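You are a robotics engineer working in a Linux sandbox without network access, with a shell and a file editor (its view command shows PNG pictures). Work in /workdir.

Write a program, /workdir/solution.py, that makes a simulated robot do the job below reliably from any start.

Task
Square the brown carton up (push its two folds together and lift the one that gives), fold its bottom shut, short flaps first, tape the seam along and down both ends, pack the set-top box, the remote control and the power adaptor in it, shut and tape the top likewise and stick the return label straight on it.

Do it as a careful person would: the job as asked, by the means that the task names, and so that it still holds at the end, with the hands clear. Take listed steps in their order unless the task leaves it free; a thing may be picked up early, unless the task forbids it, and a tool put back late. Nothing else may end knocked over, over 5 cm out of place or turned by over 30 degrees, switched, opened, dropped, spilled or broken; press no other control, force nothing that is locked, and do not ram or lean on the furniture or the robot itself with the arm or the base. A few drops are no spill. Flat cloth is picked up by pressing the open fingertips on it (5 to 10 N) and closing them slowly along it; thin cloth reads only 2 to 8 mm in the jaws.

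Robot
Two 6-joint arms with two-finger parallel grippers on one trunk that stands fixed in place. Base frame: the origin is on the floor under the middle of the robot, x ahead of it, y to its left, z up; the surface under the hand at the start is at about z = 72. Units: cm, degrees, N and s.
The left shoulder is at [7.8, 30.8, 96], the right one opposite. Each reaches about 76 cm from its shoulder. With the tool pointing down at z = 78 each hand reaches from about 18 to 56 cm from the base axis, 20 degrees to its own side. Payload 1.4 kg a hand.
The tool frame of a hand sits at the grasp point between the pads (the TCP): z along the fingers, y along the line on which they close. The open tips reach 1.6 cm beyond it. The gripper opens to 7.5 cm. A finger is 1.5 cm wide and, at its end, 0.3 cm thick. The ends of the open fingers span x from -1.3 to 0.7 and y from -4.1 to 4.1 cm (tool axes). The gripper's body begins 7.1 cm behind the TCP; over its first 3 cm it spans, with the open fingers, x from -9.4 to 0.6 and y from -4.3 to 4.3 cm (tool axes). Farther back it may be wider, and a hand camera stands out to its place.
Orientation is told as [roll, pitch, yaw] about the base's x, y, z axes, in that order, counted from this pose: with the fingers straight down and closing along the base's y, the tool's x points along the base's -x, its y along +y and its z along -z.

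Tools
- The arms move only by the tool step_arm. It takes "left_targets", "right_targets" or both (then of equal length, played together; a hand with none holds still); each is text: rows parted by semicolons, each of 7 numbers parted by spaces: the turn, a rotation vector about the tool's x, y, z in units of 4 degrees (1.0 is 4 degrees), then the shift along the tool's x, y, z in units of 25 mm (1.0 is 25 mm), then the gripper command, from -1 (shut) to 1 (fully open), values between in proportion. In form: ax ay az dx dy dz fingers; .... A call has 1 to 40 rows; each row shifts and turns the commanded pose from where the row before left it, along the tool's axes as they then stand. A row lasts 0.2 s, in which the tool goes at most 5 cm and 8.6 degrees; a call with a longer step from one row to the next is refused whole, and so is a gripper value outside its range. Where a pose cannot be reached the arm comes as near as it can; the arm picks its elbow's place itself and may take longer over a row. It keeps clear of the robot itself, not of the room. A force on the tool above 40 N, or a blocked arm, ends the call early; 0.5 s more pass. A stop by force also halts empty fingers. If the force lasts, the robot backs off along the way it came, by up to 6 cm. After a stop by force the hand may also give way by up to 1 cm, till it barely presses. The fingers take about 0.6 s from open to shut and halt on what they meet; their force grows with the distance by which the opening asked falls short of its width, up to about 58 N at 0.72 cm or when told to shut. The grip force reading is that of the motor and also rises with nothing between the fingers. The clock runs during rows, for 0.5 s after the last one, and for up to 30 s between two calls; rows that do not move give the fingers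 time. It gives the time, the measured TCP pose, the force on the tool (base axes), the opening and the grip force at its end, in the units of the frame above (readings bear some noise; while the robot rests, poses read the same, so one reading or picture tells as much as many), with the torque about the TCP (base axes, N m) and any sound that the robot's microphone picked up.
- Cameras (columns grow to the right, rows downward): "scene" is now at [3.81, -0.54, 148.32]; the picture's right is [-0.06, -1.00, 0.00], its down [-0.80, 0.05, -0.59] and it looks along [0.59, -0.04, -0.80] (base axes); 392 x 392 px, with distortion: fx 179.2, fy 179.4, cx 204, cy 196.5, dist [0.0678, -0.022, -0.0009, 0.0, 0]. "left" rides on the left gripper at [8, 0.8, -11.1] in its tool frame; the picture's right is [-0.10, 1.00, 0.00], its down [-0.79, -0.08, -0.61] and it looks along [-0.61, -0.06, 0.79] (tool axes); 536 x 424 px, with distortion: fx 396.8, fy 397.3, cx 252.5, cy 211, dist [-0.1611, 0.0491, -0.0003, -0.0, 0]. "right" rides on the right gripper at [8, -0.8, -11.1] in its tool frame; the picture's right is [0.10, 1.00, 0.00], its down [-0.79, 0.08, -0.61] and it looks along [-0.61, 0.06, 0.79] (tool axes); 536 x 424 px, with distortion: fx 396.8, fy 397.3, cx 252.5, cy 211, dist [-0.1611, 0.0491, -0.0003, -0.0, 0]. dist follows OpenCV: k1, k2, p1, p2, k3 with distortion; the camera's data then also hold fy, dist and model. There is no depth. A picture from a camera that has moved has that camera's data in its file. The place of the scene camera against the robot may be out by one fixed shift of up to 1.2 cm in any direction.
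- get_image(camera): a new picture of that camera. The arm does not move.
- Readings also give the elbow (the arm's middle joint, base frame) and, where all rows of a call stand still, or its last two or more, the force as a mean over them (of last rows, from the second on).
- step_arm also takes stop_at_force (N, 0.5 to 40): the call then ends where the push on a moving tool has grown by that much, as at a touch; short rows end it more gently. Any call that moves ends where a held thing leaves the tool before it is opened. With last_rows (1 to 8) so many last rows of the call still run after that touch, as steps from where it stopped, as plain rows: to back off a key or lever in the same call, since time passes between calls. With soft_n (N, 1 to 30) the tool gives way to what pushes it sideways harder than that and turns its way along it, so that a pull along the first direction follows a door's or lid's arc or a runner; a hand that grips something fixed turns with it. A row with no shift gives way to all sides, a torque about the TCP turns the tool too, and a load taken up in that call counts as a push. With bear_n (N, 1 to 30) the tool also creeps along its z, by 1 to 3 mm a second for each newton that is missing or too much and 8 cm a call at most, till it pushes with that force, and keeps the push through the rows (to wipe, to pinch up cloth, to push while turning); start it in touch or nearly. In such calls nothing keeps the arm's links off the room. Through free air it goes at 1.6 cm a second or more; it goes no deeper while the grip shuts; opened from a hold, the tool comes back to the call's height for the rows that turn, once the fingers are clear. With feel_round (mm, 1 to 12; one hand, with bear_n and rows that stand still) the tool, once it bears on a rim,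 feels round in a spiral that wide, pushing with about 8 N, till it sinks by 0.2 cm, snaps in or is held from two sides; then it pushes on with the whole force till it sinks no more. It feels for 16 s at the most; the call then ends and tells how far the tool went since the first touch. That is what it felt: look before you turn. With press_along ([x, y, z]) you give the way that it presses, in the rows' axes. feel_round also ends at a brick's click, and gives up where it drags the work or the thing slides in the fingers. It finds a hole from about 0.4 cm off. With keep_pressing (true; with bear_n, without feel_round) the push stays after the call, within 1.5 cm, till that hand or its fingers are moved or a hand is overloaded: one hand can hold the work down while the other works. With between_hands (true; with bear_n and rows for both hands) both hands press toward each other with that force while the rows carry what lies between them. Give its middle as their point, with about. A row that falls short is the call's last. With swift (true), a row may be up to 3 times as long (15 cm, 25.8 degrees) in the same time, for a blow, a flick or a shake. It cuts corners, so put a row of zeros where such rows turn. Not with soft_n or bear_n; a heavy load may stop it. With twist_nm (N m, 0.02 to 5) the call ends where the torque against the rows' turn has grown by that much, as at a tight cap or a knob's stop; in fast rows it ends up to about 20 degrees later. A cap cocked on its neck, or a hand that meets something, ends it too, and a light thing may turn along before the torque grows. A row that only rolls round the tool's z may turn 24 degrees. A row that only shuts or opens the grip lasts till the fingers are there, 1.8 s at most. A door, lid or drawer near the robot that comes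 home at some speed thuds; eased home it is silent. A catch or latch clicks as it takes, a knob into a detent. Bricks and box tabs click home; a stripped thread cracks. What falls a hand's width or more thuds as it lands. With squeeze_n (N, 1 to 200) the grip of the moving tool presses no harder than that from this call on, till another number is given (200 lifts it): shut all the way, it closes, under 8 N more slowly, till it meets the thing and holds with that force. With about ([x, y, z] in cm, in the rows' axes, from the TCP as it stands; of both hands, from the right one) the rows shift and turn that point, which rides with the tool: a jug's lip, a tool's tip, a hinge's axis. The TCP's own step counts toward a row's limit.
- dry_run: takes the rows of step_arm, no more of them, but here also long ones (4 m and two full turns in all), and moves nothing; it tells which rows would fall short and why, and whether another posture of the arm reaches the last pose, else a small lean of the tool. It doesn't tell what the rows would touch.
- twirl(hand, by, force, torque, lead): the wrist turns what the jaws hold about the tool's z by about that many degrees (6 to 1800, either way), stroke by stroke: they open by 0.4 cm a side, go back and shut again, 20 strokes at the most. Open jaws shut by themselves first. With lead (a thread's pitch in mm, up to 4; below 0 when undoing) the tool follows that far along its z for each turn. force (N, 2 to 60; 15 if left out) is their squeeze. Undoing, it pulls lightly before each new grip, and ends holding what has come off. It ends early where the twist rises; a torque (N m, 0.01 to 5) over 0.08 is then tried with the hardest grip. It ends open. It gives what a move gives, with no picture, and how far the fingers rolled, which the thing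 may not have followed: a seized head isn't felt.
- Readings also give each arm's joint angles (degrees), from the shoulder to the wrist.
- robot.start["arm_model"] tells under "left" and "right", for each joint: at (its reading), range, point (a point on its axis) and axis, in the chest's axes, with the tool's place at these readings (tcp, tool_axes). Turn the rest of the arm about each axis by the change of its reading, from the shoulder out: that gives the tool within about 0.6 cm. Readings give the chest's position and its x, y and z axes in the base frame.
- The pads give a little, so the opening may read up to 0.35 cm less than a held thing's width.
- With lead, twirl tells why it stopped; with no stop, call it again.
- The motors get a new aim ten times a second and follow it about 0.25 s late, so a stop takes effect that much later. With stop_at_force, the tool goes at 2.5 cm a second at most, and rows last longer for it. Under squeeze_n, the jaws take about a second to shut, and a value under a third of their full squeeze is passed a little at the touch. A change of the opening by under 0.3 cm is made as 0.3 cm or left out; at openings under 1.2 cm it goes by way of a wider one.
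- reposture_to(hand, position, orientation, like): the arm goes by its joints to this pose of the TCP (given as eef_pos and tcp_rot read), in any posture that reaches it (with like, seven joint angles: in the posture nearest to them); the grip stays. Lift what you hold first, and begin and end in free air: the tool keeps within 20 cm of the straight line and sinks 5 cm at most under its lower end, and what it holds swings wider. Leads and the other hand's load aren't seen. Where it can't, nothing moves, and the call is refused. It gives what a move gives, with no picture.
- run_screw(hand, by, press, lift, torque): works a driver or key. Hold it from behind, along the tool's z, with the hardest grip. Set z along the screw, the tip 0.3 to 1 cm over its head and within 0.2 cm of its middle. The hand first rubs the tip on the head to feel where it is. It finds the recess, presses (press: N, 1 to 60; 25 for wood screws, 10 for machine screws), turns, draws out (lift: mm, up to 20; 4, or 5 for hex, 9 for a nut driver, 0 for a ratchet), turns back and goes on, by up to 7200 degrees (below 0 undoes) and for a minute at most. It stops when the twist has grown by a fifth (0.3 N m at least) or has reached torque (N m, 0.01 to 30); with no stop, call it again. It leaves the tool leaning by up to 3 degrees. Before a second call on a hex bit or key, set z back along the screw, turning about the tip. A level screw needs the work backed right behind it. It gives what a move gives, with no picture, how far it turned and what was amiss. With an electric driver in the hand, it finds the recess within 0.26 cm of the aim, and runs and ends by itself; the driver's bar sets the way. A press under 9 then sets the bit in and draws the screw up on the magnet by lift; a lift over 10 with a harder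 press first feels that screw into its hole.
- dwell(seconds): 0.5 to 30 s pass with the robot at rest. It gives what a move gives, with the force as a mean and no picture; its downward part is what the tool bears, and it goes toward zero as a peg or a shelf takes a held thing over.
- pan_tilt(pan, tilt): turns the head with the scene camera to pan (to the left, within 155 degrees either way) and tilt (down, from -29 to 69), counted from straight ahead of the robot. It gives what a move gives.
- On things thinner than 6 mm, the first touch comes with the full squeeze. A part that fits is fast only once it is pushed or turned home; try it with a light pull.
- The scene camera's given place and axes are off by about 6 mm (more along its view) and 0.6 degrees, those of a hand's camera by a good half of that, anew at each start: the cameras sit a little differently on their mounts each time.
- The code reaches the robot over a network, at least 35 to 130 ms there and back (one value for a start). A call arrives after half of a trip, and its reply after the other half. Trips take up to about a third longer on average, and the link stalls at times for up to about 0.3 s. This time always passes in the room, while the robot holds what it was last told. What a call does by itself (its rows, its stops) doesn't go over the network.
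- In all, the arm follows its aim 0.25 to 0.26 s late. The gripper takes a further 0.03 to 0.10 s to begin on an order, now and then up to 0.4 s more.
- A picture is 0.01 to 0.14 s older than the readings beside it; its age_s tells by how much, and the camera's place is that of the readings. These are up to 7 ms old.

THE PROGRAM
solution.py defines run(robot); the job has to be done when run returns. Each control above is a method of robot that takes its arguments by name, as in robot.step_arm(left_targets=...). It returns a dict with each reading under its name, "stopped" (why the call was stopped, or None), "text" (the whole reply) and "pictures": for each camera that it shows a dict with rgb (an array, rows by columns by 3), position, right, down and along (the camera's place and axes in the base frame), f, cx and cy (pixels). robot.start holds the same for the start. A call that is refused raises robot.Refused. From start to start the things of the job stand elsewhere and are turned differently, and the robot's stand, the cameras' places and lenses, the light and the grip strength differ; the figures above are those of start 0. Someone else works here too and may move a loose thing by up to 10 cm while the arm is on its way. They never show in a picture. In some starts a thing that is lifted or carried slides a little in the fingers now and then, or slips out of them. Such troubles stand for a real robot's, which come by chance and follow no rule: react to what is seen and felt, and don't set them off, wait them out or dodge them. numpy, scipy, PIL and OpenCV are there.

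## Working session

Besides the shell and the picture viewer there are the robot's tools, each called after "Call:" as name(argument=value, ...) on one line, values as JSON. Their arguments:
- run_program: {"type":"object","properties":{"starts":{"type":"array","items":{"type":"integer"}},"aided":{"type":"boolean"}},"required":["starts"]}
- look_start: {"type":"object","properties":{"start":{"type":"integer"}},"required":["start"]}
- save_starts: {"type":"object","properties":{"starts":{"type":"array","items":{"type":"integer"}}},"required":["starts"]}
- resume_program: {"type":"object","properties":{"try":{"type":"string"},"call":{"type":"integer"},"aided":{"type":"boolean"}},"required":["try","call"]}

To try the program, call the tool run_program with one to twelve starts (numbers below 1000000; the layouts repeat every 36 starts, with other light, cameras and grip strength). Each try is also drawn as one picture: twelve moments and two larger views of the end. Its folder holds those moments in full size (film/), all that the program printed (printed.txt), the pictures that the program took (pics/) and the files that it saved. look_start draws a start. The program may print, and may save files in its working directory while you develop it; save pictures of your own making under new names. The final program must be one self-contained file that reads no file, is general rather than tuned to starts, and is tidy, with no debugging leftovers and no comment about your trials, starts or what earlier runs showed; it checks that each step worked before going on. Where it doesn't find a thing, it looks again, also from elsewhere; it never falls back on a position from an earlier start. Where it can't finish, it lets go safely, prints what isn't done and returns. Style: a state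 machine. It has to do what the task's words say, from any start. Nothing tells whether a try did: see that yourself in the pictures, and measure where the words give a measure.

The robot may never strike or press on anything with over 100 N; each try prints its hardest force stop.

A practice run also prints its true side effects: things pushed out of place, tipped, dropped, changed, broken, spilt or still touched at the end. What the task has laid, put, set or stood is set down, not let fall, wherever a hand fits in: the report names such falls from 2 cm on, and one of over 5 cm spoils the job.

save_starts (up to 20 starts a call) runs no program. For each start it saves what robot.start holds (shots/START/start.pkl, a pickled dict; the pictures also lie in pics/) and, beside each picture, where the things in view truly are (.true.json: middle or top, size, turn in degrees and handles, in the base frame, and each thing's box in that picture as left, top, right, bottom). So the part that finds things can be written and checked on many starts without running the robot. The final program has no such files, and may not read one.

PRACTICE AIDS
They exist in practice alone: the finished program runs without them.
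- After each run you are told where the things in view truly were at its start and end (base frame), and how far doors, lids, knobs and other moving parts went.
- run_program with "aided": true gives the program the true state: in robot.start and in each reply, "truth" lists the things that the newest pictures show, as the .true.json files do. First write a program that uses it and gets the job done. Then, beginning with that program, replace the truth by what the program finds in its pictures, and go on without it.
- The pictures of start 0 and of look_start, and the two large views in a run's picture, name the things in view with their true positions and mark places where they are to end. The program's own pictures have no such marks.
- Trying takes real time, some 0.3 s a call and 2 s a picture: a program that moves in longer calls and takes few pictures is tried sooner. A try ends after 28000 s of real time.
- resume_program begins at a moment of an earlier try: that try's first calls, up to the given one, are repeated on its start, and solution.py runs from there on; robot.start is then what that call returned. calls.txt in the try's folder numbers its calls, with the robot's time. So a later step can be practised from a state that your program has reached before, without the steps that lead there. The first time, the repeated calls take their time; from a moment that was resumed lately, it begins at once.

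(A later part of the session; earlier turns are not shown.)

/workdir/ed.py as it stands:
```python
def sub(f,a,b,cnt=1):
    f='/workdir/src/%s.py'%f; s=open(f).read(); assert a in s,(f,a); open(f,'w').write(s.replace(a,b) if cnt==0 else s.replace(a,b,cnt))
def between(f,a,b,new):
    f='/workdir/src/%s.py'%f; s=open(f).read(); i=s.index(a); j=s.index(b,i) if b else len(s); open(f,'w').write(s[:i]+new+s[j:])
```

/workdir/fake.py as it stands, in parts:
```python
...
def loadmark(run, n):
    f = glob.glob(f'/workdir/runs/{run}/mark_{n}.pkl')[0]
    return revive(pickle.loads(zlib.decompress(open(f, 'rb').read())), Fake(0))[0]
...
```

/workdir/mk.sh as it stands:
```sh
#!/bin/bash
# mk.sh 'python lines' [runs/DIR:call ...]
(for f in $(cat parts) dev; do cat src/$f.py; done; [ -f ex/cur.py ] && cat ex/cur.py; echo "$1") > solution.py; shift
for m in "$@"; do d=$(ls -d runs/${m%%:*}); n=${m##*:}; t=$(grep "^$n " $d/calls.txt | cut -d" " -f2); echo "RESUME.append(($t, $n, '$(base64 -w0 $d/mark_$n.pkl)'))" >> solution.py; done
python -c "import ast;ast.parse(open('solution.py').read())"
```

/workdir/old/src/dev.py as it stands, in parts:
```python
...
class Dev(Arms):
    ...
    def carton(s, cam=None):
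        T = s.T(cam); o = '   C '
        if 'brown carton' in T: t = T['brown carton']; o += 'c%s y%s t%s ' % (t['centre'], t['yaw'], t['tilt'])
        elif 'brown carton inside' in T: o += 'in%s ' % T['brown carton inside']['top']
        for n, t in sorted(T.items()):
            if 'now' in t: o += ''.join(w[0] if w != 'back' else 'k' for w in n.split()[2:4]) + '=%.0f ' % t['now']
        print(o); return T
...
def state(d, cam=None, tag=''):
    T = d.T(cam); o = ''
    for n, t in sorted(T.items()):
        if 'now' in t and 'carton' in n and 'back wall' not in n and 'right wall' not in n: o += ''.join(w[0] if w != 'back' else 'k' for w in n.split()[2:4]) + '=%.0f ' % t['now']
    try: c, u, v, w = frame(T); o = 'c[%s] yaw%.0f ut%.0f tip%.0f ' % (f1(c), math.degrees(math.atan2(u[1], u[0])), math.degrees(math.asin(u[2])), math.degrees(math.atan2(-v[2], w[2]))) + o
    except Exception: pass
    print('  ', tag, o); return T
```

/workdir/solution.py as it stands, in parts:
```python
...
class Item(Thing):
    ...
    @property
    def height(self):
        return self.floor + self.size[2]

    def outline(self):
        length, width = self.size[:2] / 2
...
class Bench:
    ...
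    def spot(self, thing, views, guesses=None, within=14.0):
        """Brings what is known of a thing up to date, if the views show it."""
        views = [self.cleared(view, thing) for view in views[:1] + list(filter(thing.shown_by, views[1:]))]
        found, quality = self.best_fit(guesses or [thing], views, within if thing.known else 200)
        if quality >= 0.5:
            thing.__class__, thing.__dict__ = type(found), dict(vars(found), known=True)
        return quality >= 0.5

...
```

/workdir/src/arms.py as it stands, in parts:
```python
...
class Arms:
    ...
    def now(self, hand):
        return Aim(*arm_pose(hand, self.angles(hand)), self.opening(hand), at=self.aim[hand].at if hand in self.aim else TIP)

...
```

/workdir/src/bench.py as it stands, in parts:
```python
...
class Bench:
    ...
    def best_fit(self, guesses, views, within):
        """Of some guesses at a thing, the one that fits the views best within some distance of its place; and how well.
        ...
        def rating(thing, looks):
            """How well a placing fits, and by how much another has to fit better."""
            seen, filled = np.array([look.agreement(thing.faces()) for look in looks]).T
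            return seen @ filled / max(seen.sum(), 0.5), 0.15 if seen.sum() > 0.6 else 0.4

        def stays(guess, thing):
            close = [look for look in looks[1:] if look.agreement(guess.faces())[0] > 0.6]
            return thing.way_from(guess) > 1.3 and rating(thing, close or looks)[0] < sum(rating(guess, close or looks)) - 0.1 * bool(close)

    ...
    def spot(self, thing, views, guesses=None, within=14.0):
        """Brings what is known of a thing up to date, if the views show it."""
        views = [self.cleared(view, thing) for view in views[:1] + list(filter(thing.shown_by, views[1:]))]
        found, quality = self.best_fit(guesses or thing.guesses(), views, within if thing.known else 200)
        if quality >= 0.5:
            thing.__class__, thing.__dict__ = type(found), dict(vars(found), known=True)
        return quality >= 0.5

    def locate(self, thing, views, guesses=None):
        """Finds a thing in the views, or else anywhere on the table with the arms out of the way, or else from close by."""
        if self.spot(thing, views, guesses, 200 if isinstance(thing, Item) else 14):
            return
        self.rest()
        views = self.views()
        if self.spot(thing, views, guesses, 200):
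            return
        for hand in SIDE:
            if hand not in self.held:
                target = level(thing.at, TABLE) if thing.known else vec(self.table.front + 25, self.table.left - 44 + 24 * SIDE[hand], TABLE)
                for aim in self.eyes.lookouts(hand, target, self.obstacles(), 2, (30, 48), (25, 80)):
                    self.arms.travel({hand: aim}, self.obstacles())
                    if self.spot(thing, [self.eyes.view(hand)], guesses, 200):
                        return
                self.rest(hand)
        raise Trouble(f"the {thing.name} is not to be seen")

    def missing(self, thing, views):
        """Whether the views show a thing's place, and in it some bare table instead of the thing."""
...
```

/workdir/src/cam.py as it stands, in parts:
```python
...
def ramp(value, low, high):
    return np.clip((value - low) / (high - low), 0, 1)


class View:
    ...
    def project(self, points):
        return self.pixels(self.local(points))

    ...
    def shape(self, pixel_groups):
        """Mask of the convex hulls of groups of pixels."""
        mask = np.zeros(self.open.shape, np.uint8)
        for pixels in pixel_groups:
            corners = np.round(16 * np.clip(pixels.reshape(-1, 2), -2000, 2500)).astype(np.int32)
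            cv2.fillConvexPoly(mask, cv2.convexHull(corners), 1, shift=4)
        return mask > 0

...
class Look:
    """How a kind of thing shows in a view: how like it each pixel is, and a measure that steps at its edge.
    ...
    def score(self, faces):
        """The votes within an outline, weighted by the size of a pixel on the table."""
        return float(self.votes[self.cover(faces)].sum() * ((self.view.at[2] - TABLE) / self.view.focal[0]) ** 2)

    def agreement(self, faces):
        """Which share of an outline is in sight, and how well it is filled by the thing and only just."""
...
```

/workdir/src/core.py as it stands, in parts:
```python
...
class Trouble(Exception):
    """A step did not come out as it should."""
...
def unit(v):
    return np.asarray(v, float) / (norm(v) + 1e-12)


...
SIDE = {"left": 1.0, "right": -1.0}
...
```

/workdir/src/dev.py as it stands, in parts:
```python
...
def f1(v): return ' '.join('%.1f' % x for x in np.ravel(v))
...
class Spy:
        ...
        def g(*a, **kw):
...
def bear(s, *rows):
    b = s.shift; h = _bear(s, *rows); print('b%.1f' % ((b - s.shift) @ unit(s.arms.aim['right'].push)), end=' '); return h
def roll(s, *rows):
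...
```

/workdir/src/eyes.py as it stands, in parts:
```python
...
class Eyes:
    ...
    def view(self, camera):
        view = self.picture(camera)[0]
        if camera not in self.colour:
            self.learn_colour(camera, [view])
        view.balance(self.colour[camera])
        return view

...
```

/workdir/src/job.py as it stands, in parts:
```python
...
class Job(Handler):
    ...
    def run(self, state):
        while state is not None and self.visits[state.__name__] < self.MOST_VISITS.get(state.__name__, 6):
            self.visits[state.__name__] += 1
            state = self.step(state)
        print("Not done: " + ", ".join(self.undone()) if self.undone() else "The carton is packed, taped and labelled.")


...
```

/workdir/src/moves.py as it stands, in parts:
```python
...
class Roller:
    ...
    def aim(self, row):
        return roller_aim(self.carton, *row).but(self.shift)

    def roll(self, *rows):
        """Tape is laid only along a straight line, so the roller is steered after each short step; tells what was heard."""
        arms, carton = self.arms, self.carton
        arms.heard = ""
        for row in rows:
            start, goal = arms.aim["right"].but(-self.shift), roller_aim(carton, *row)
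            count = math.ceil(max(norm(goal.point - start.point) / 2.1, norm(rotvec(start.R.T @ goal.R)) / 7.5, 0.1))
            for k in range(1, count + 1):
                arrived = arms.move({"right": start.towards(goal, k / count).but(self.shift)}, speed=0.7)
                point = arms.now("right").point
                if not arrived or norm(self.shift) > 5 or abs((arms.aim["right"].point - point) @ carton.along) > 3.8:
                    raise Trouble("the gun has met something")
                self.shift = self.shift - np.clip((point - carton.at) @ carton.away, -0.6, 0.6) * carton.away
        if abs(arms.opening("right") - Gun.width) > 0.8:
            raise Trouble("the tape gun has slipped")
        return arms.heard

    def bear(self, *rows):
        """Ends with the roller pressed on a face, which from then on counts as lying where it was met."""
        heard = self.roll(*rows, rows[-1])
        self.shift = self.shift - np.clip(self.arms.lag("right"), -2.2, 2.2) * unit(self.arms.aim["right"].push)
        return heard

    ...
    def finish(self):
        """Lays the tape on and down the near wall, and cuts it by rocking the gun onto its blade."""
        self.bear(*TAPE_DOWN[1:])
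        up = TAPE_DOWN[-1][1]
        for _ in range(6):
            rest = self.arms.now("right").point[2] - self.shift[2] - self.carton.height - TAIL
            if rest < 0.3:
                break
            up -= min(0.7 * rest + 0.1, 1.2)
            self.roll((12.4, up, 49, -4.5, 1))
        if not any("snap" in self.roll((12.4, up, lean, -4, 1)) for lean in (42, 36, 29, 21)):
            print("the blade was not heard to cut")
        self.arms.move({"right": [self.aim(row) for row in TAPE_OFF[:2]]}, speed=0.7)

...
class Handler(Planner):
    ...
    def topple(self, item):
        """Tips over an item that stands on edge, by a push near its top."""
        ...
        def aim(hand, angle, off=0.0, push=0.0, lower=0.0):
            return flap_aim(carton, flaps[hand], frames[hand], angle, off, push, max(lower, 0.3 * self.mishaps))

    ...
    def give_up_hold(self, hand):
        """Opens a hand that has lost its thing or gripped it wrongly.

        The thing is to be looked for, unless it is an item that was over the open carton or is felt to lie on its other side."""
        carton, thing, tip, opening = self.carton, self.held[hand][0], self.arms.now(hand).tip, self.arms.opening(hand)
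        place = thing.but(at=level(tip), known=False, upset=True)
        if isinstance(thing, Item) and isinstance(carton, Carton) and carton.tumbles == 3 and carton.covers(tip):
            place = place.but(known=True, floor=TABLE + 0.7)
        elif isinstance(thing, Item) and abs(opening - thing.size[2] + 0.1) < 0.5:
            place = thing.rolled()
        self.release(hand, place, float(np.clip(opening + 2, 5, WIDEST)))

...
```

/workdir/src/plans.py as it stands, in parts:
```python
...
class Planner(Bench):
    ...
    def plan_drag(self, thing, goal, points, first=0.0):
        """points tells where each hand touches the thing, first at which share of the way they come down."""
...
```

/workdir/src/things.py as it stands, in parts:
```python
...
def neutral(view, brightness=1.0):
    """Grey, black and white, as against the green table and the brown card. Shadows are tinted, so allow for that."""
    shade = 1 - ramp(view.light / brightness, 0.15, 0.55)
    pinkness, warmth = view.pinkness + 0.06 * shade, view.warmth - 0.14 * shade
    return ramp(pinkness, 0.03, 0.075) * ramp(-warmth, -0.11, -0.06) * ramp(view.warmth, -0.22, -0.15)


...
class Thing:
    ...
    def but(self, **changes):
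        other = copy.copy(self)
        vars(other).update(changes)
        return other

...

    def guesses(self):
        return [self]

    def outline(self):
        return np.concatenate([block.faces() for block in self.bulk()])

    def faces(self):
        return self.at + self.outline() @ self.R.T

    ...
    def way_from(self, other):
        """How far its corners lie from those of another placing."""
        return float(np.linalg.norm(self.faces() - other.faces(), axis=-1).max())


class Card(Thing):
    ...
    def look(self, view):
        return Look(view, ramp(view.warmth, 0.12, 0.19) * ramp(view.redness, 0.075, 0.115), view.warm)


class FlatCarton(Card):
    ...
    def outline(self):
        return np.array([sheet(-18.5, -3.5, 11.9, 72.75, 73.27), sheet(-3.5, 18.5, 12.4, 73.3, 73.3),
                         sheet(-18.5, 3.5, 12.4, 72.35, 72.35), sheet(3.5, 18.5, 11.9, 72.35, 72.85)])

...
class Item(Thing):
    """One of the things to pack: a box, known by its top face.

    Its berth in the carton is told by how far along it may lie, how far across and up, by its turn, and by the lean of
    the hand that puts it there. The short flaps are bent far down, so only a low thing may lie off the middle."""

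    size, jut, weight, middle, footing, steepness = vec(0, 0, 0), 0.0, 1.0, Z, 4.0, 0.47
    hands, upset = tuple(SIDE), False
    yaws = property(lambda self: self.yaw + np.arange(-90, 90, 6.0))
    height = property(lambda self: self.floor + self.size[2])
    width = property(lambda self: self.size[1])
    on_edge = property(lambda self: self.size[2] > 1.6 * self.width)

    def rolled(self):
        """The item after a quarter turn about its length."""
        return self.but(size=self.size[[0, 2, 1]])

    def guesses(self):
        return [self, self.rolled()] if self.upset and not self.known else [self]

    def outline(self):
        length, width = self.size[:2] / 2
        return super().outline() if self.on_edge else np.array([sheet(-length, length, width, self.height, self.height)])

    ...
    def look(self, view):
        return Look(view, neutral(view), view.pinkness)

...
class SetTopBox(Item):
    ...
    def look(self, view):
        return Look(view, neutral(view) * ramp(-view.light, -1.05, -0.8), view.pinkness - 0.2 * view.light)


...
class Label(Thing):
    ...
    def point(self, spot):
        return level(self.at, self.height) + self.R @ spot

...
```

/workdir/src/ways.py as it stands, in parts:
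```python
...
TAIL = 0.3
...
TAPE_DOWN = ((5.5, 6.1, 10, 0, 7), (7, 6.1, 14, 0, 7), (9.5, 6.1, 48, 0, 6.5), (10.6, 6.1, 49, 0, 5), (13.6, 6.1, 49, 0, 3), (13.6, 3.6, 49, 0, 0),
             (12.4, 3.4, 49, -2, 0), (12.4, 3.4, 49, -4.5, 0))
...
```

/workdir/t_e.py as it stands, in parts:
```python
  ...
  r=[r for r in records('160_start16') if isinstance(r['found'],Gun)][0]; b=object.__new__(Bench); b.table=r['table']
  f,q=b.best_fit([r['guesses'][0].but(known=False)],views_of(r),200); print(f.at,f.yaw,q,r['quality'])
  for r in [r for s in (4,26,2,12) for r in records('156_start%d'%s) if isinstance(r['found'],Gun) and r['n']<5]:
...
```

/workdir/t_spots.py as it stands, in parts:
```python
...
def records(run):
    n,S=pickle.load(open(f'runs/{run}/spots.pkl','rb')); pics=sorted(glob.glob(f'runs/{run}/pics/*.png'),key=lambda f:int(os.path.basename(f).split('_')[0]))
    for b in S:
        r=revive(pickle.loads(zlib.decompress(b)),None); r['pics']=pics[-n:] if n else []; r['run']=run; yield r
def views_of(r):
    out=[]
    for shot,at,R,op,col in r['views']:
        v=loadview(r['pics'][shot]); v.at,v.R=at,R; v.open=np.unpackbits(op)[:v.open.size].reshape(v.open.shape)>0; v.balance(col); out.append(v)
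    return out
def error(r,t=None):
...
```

View /workdir/v/a.png

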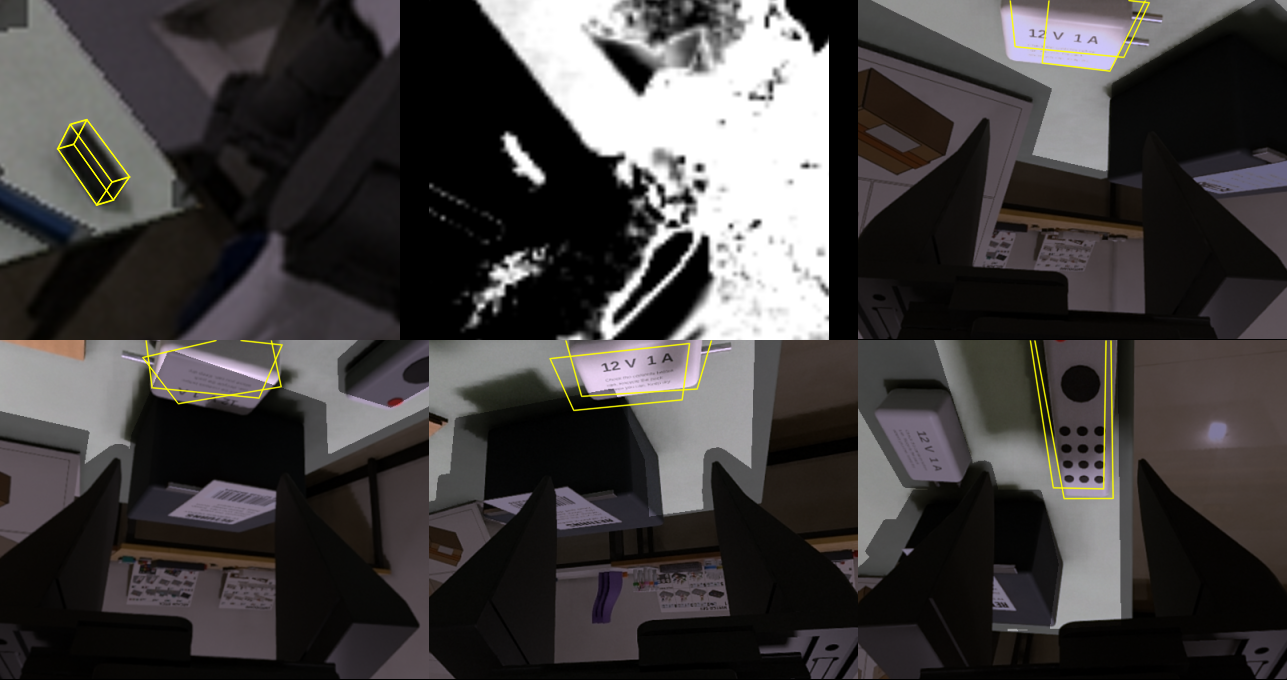

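```bash
cd /workdir && cat > /tmp/e.py <<'EOF'
from ed import *
sub('bench',"""            close = [look for look in looks[1:] if look.agreement(guess.faces())[0] > 0.6]
            return thing.way_from(guess) > 1.3 and rating(thing, close or looks)[0] < sum(rating(guess, close or looks)) - 0.1 * bool(close)""",
"""            best = [look for look in looks[1:] if look.agreement(guess.faces())[0] > 0.6] or looks
            return thing.way_from(guess) > 1.3 and rating(thing, best)[0] < sum(rating(guess, best))""")
sub('things',"return super().outline() if self.on_edge else","return super().outline()[::-1] if self.on_edge else")
sub('things',"view.pinkness - 0.2 * view.light)","view.pinkness - 0.2 * view.light, 1)")
EOF
python - < /tmp/e.py; cat > t_x.py <<'EOF'
from t_spots import *
for run,nm,ks in (('169_start21','set-top',(8,17,93,97,100)),):
    R=list(records(run))
    for k in ks:
        r=R[k]; b=object.__new__(Bench); b.table=r['table']; g=r['guesses'][0].but(known=False,upset=True); vs=views_of(r)
        o=[]
        for gs in ([g],[g.rolled()],g.guesses()):
            t,q=b.best_fit(gs,vs,200); o.append('%s e[%s] q%.2f s%.0f'%(t.on_edge,f1(error(r,t)),q,t.look(vs[0]).score(t.faces())))
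        print(run[-2:],k,*o,sep=' | ')
v=vs[0]; t=r['guesses'][0].rolled(); m=v.shape(v.project(t.faces())); print(np.percentile(v.light[m],[10,30,50,70,90]))
ring=(cv2.dilate(m.astype(np.uint8),np.ones((15,15)))>0)&~m; print(np.percentile(v.light[ring],[1,5,10,30,50]))
for k,r in enumerate(R):
    if isinstance(r['found'],Carton) and 230<r['n']<700: e=error(r); print(r['n'],r['state'][:6],len(r['views']),f1(r['found'].at[:2]),'%.0f'%r['found'].yaw,None if e is None else f1(e),'q%.2f'%r['quality'],end=' || ')
EOF
python t_x.py
```

```text
21 | 8 | False e[-0.4 -0.0 1.9] q0.67 s18 | True e[-2.3 1.0 1.0] q0.56 s11 | False e[-0.4 -0.0 1.9] q0.67 s18
21 | 17 | False e[0.1 0.6 -2.9] q0.64 s11 | True e[-3.0 1.3 -8.1] q0.66 s9 | False e[0.1 0.6 -2.9] q0.64 s11
21 | 93 | False e[0.3 0.5 1.6] q0.59 s7 | True e[-2.2 1.5 3.4] q0.59 s4 | False e[0.3 0.5 1.6] q0.59 s7
21 | 97 | False e[34.3 50.4 29.6] q0.00 s-5 | True e[-0.7 0.8 1.5] q0.48 s-0 | True e[-0.7 0.8 1.5] q0.48 s-0
21 | 100 | False e[34.3 50.4 29.6] q0.01 s-4 | True e[-0.8 0.8 1.2] q0.49 s-0 | True e[-0.8 0.8 1.2] q0.49 s-0
[0.12 0.17 0.25 0.39 0.76]
[0.27 0.53 0.66 0.78 0.81]
240 fold_l 1 47.6 -16.0 83 0.2 -0.2 1.7 q0.90 || 247 fold_l 3 47.6 -16.0 82 0.1 -0.2 0.8 q0.92 || 254 fold_l 1 48.7 -16.2 137 0.1 0.2 1.3 q0.87 || 259 fold_l 3 48.5 -15.8 136 0.4 0.0 0.1 q0.87 || 286 fold_l 1 51.5 -13.2 140 None q0.81 || 287 fold_l 1 51.9 -12.9 137 None q0.83 || 292 fold_l 3 51.8 -12.5 139 0.7 0.1 2.6 q0.93 || 300 fold_l 1 47.1 -15.4 141 None q0.85 || 307 fold_l 3 46.8 -14.9 142 0.6 0.3 2.0 q0.87 || 324 fold_l 1 50.5 -12.4 139 None q0.83 || 325 fold_l 1 49.8 -12.4 145 None q0.80 || 332 fold_l 3 50.3 -11.8 140 0.8 0.2 1.3 q0.89 || 351 fold_l 1 49.9 -12.2 145 None q0.86 || 352 tape 1 49.7 -12.3 146 None q0.85 || 373 tape 2 46.6 -11.0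 126 0.6 -0.3 1.3 q0.82 || 384 tape 1 46.2 -11.0 126 0.9 -0.0 0.8 q0.85 || 390 tape 3 46.3 -11.0 124 0.7 -0.1 -0.6 q0.93 || 400 tape 1 47.0 -15.7 148 None q0.85 || 422 tape 2 48.3 -14.3 142 0.4 -0.4 1.0 q0.77 || 443 tape 1 47.7 -14.8 147 None q0.83 || 463 tape 2 48.6 -13.8 139 0.2 -0.7 -0.0 q0.70 || 534 tape 1 48.0 -14.6 141 None q0.85 || 554 tape 2 48.6 -13.9 139 0.1 -0.6 -0.0 q0.91 || 586 tape 1 48.2 -14.4 140 None q0.86 || 606 tape 2 48.7 -13.7 139 0.2 -0.6 -0.5 q0.89 || 673 check_ 1 48.7 -16.0 142 0.1 0.4 0.8 q0.90 || 674 tumble 1 48.8 -16.0 141 0.0 0.3 0.3 q0.89 || 675 tumble 1 48.8 -16.0 142 0.1 0.4 0.8 q0.90 || 682 tumble 3 48.8 -15.8 140 0.2 0.2 -1.2 q0.94 || 692 tumble 1 48.9 -14.4 124 0.1 0.3 -0.9 q0.91 || 693 tumble 1 48.9 -14.4 124 0.1 0.3 -0.8 q0.91 || 
```

```bash
cd /workdir && cat > /tmp/e.py <<'EOF'
from ed import *
sub('things',"""        return Look(view, neutral(view) * ramp(-view.light, -1.05, -0.8), view.pinkness - 0.2 * view.light, 1)""",
"""        shaded_side = self.on_edge * ramp(-view.light, -0.4, -0.27)
        return Look(view, np.maximum(shaded_side, neutral(view) * ramp(-view.light, -1.05, -0.8)), view.pinkness - 0.2 * view.light)""")
sub('things',"return super().outline()[::-1] if self.on_edge else","return super().outline() if self.on_edge else")
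sub('moves',"""        self.bear(*TAPE_DOWN[1:])
        up = TAPE_DOWN[-1][1]
        for _ in range(6):
            rest = self.arms.now("right").point[2] - self.shift[2] - self.carton.height - TAIL
""","""        self.bear(*TAPE_DOWN[1:])
        for _ in range(2):
            if self.height() > 5.3:
                self.shift = self.shift + 2.5 * self.carton.along
                self.bear(*TAPE_DOWN[4:])
        up = TAPE_DOWN[-1][1]
        for _ in range(6):
            rest = self.height() - TAIL
""")
sub('moves',"""    def roll(self, *rows):""","""    def height(self):
        return self.arms.now("right").point[2] - self.shift[2] - self.carton.height

    def roll(self, *rows):""")
sub('moves','"""Lays the tape on and down the near wall, and cuts it by rocking the gun onto its blade."""','"""Lays the tape on, over the edge and down the near wall, and cuts it by rocking the gun onto its blade."""')
sub('job',"self.MOST_VISITS.get(state.__name__, 6)","self.MOST_VISITS.get(state.__name__, 9)")
sub('dev',"""print('b%.1f' % ((b - s.shift) @ unit(s.arms.aim['right'].push)), end=' ')""","""print('b%.1f/%.1f' % ((b - s.shift) @ unit(s.arms.aim['right'].push), s.height()), end=' ')""")
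EOF
python - < /tmp/e.py; cat > t_x.py <<'EOF'
from t_spots import *
for run,nm,ks in (('169_start21','set-top',(8,17,93,97,100)),):
    R=list(records(run))
    for k in ks:
        r=R[k]; b=object.__new__(Bench); b.table=r['table']; g=r['guesses'][0].but(known=False,upset=True); vs=views_of(r)
        o=[]
        for gs in ([g],[g.rolled()],g.guesses()):
            t,q=b.best_fit(gs,vs,200); o.append('%s e[%s] q%.2f s%.0f'%(t.on_edge,f1(error(r,t)),q,t.look(vs[0]).score(t.faces())))
        print(run[-2:],k,*o,sep=' | ')
for run,n,k in (('169_start21',764,0),('169_start34',483,1)):
    s=loadmark(run,n); it=s.items[k]; it.known=True; vars(it).update(vars(it.rolled())); print(it.on_edge,it.at,it.yaw)
    s.drag=lambda item,*p: print(p[0].at,p[1],s.plan_drag(item,*p)[1]); s.topple(it); print(it.size)
EOF
python t_x.py; ./mk.sh "MOST_TROUBLES=8"
```

```text
21 | 8 | False e[-0.4 -0.0 1.9] q0.67 s18 | True e[0.6 0.2 -12.0] q0.63 s20 | True e[0.6 0.2 -12.0] q0.63 s20
21 | 17 | False e[0.1 0.6 -2.9] q0.64 s11 | True e[-0.2 0.8 -11.1] q0.68 s24 | True e[-0.2 0.8 -11.1] q0.68 s24
21 | 93 | False e[0.3 0.5 1.6] q0.59 s7 | True e[-0.4 0.8 -8.6] q0.69 s21 | True e[-0.4 0.8 -8.6] q0.69 s21
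21 | 97 | False e[34.3 50.4 29.6] q0.00 s-5 | True e[-0.4 0.1 -11.4] q0.69 s19 | True e[-0.4 0.1 -11.4] q0.69 s19
21 | 100 | False e[34.3 50.4 29.6] q0.01 s-4 | True e[-0.6 0.4 -3.2] q0.65 s17 | True e[-0.6 0.4 -3.2] q0.65 s17
True [ 45.75 -57.6    0.  ] 1.5524715949486807
[ 45.64 -53.6    0.  ] {'right': array([ 0. , -2.2, -1. ])} 1.550678675666373
[11.   5.6  2.8]
True [33.81 20.89  0.  ] 35.8415868417339
[31.47 24.13  0.  ] {'left': array([ 0. , -1.8, -1. ])} 1.212291079608354
[13.5  3.8  2. ]
```

```bash
cd /workdir && cat > /tmp/e.py <<'EOF'
from ed import *
sub('things',"""    def guesses(self):
        return [self]

""","",0)
sub('things',"""    def guesses(self):
        return [self, self.rolled()] if self.upset and not self.known else [self]

""","")
sub('things',"    hands, upset = tuple(SIDE), False\n","    hands = tuple(SIDE)\n")
sub('bench',"guesses or thing.guesses()","guesses or [thing]")
sub('moves',"known=False, upset=True)","known=False)")
sub('bench',"""        raise Trouble(f"the {thing.name} is not to be seen")

    def missing""","""        if not (isinstance(thing, Item) and self.spot(thing, views, [thing.rolled()])):
            raise Trouble(f"the {thing.name} is not to be seen")

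    def missing""")
sub('bench','"""Finds a thing in the views, or else anywhere on the table with the arms out of the way, or else from close by."""',
'"""Finds a thing in the views, else with the arms out of the way, else from close by; an item may have rolled over."""')
EOF
python - < /tmp/e.py; grep -n "guesses()\|upset" src/*.py; ./mk.sh "MOST_TROUBLES=8"
```

```text
(no output)
```

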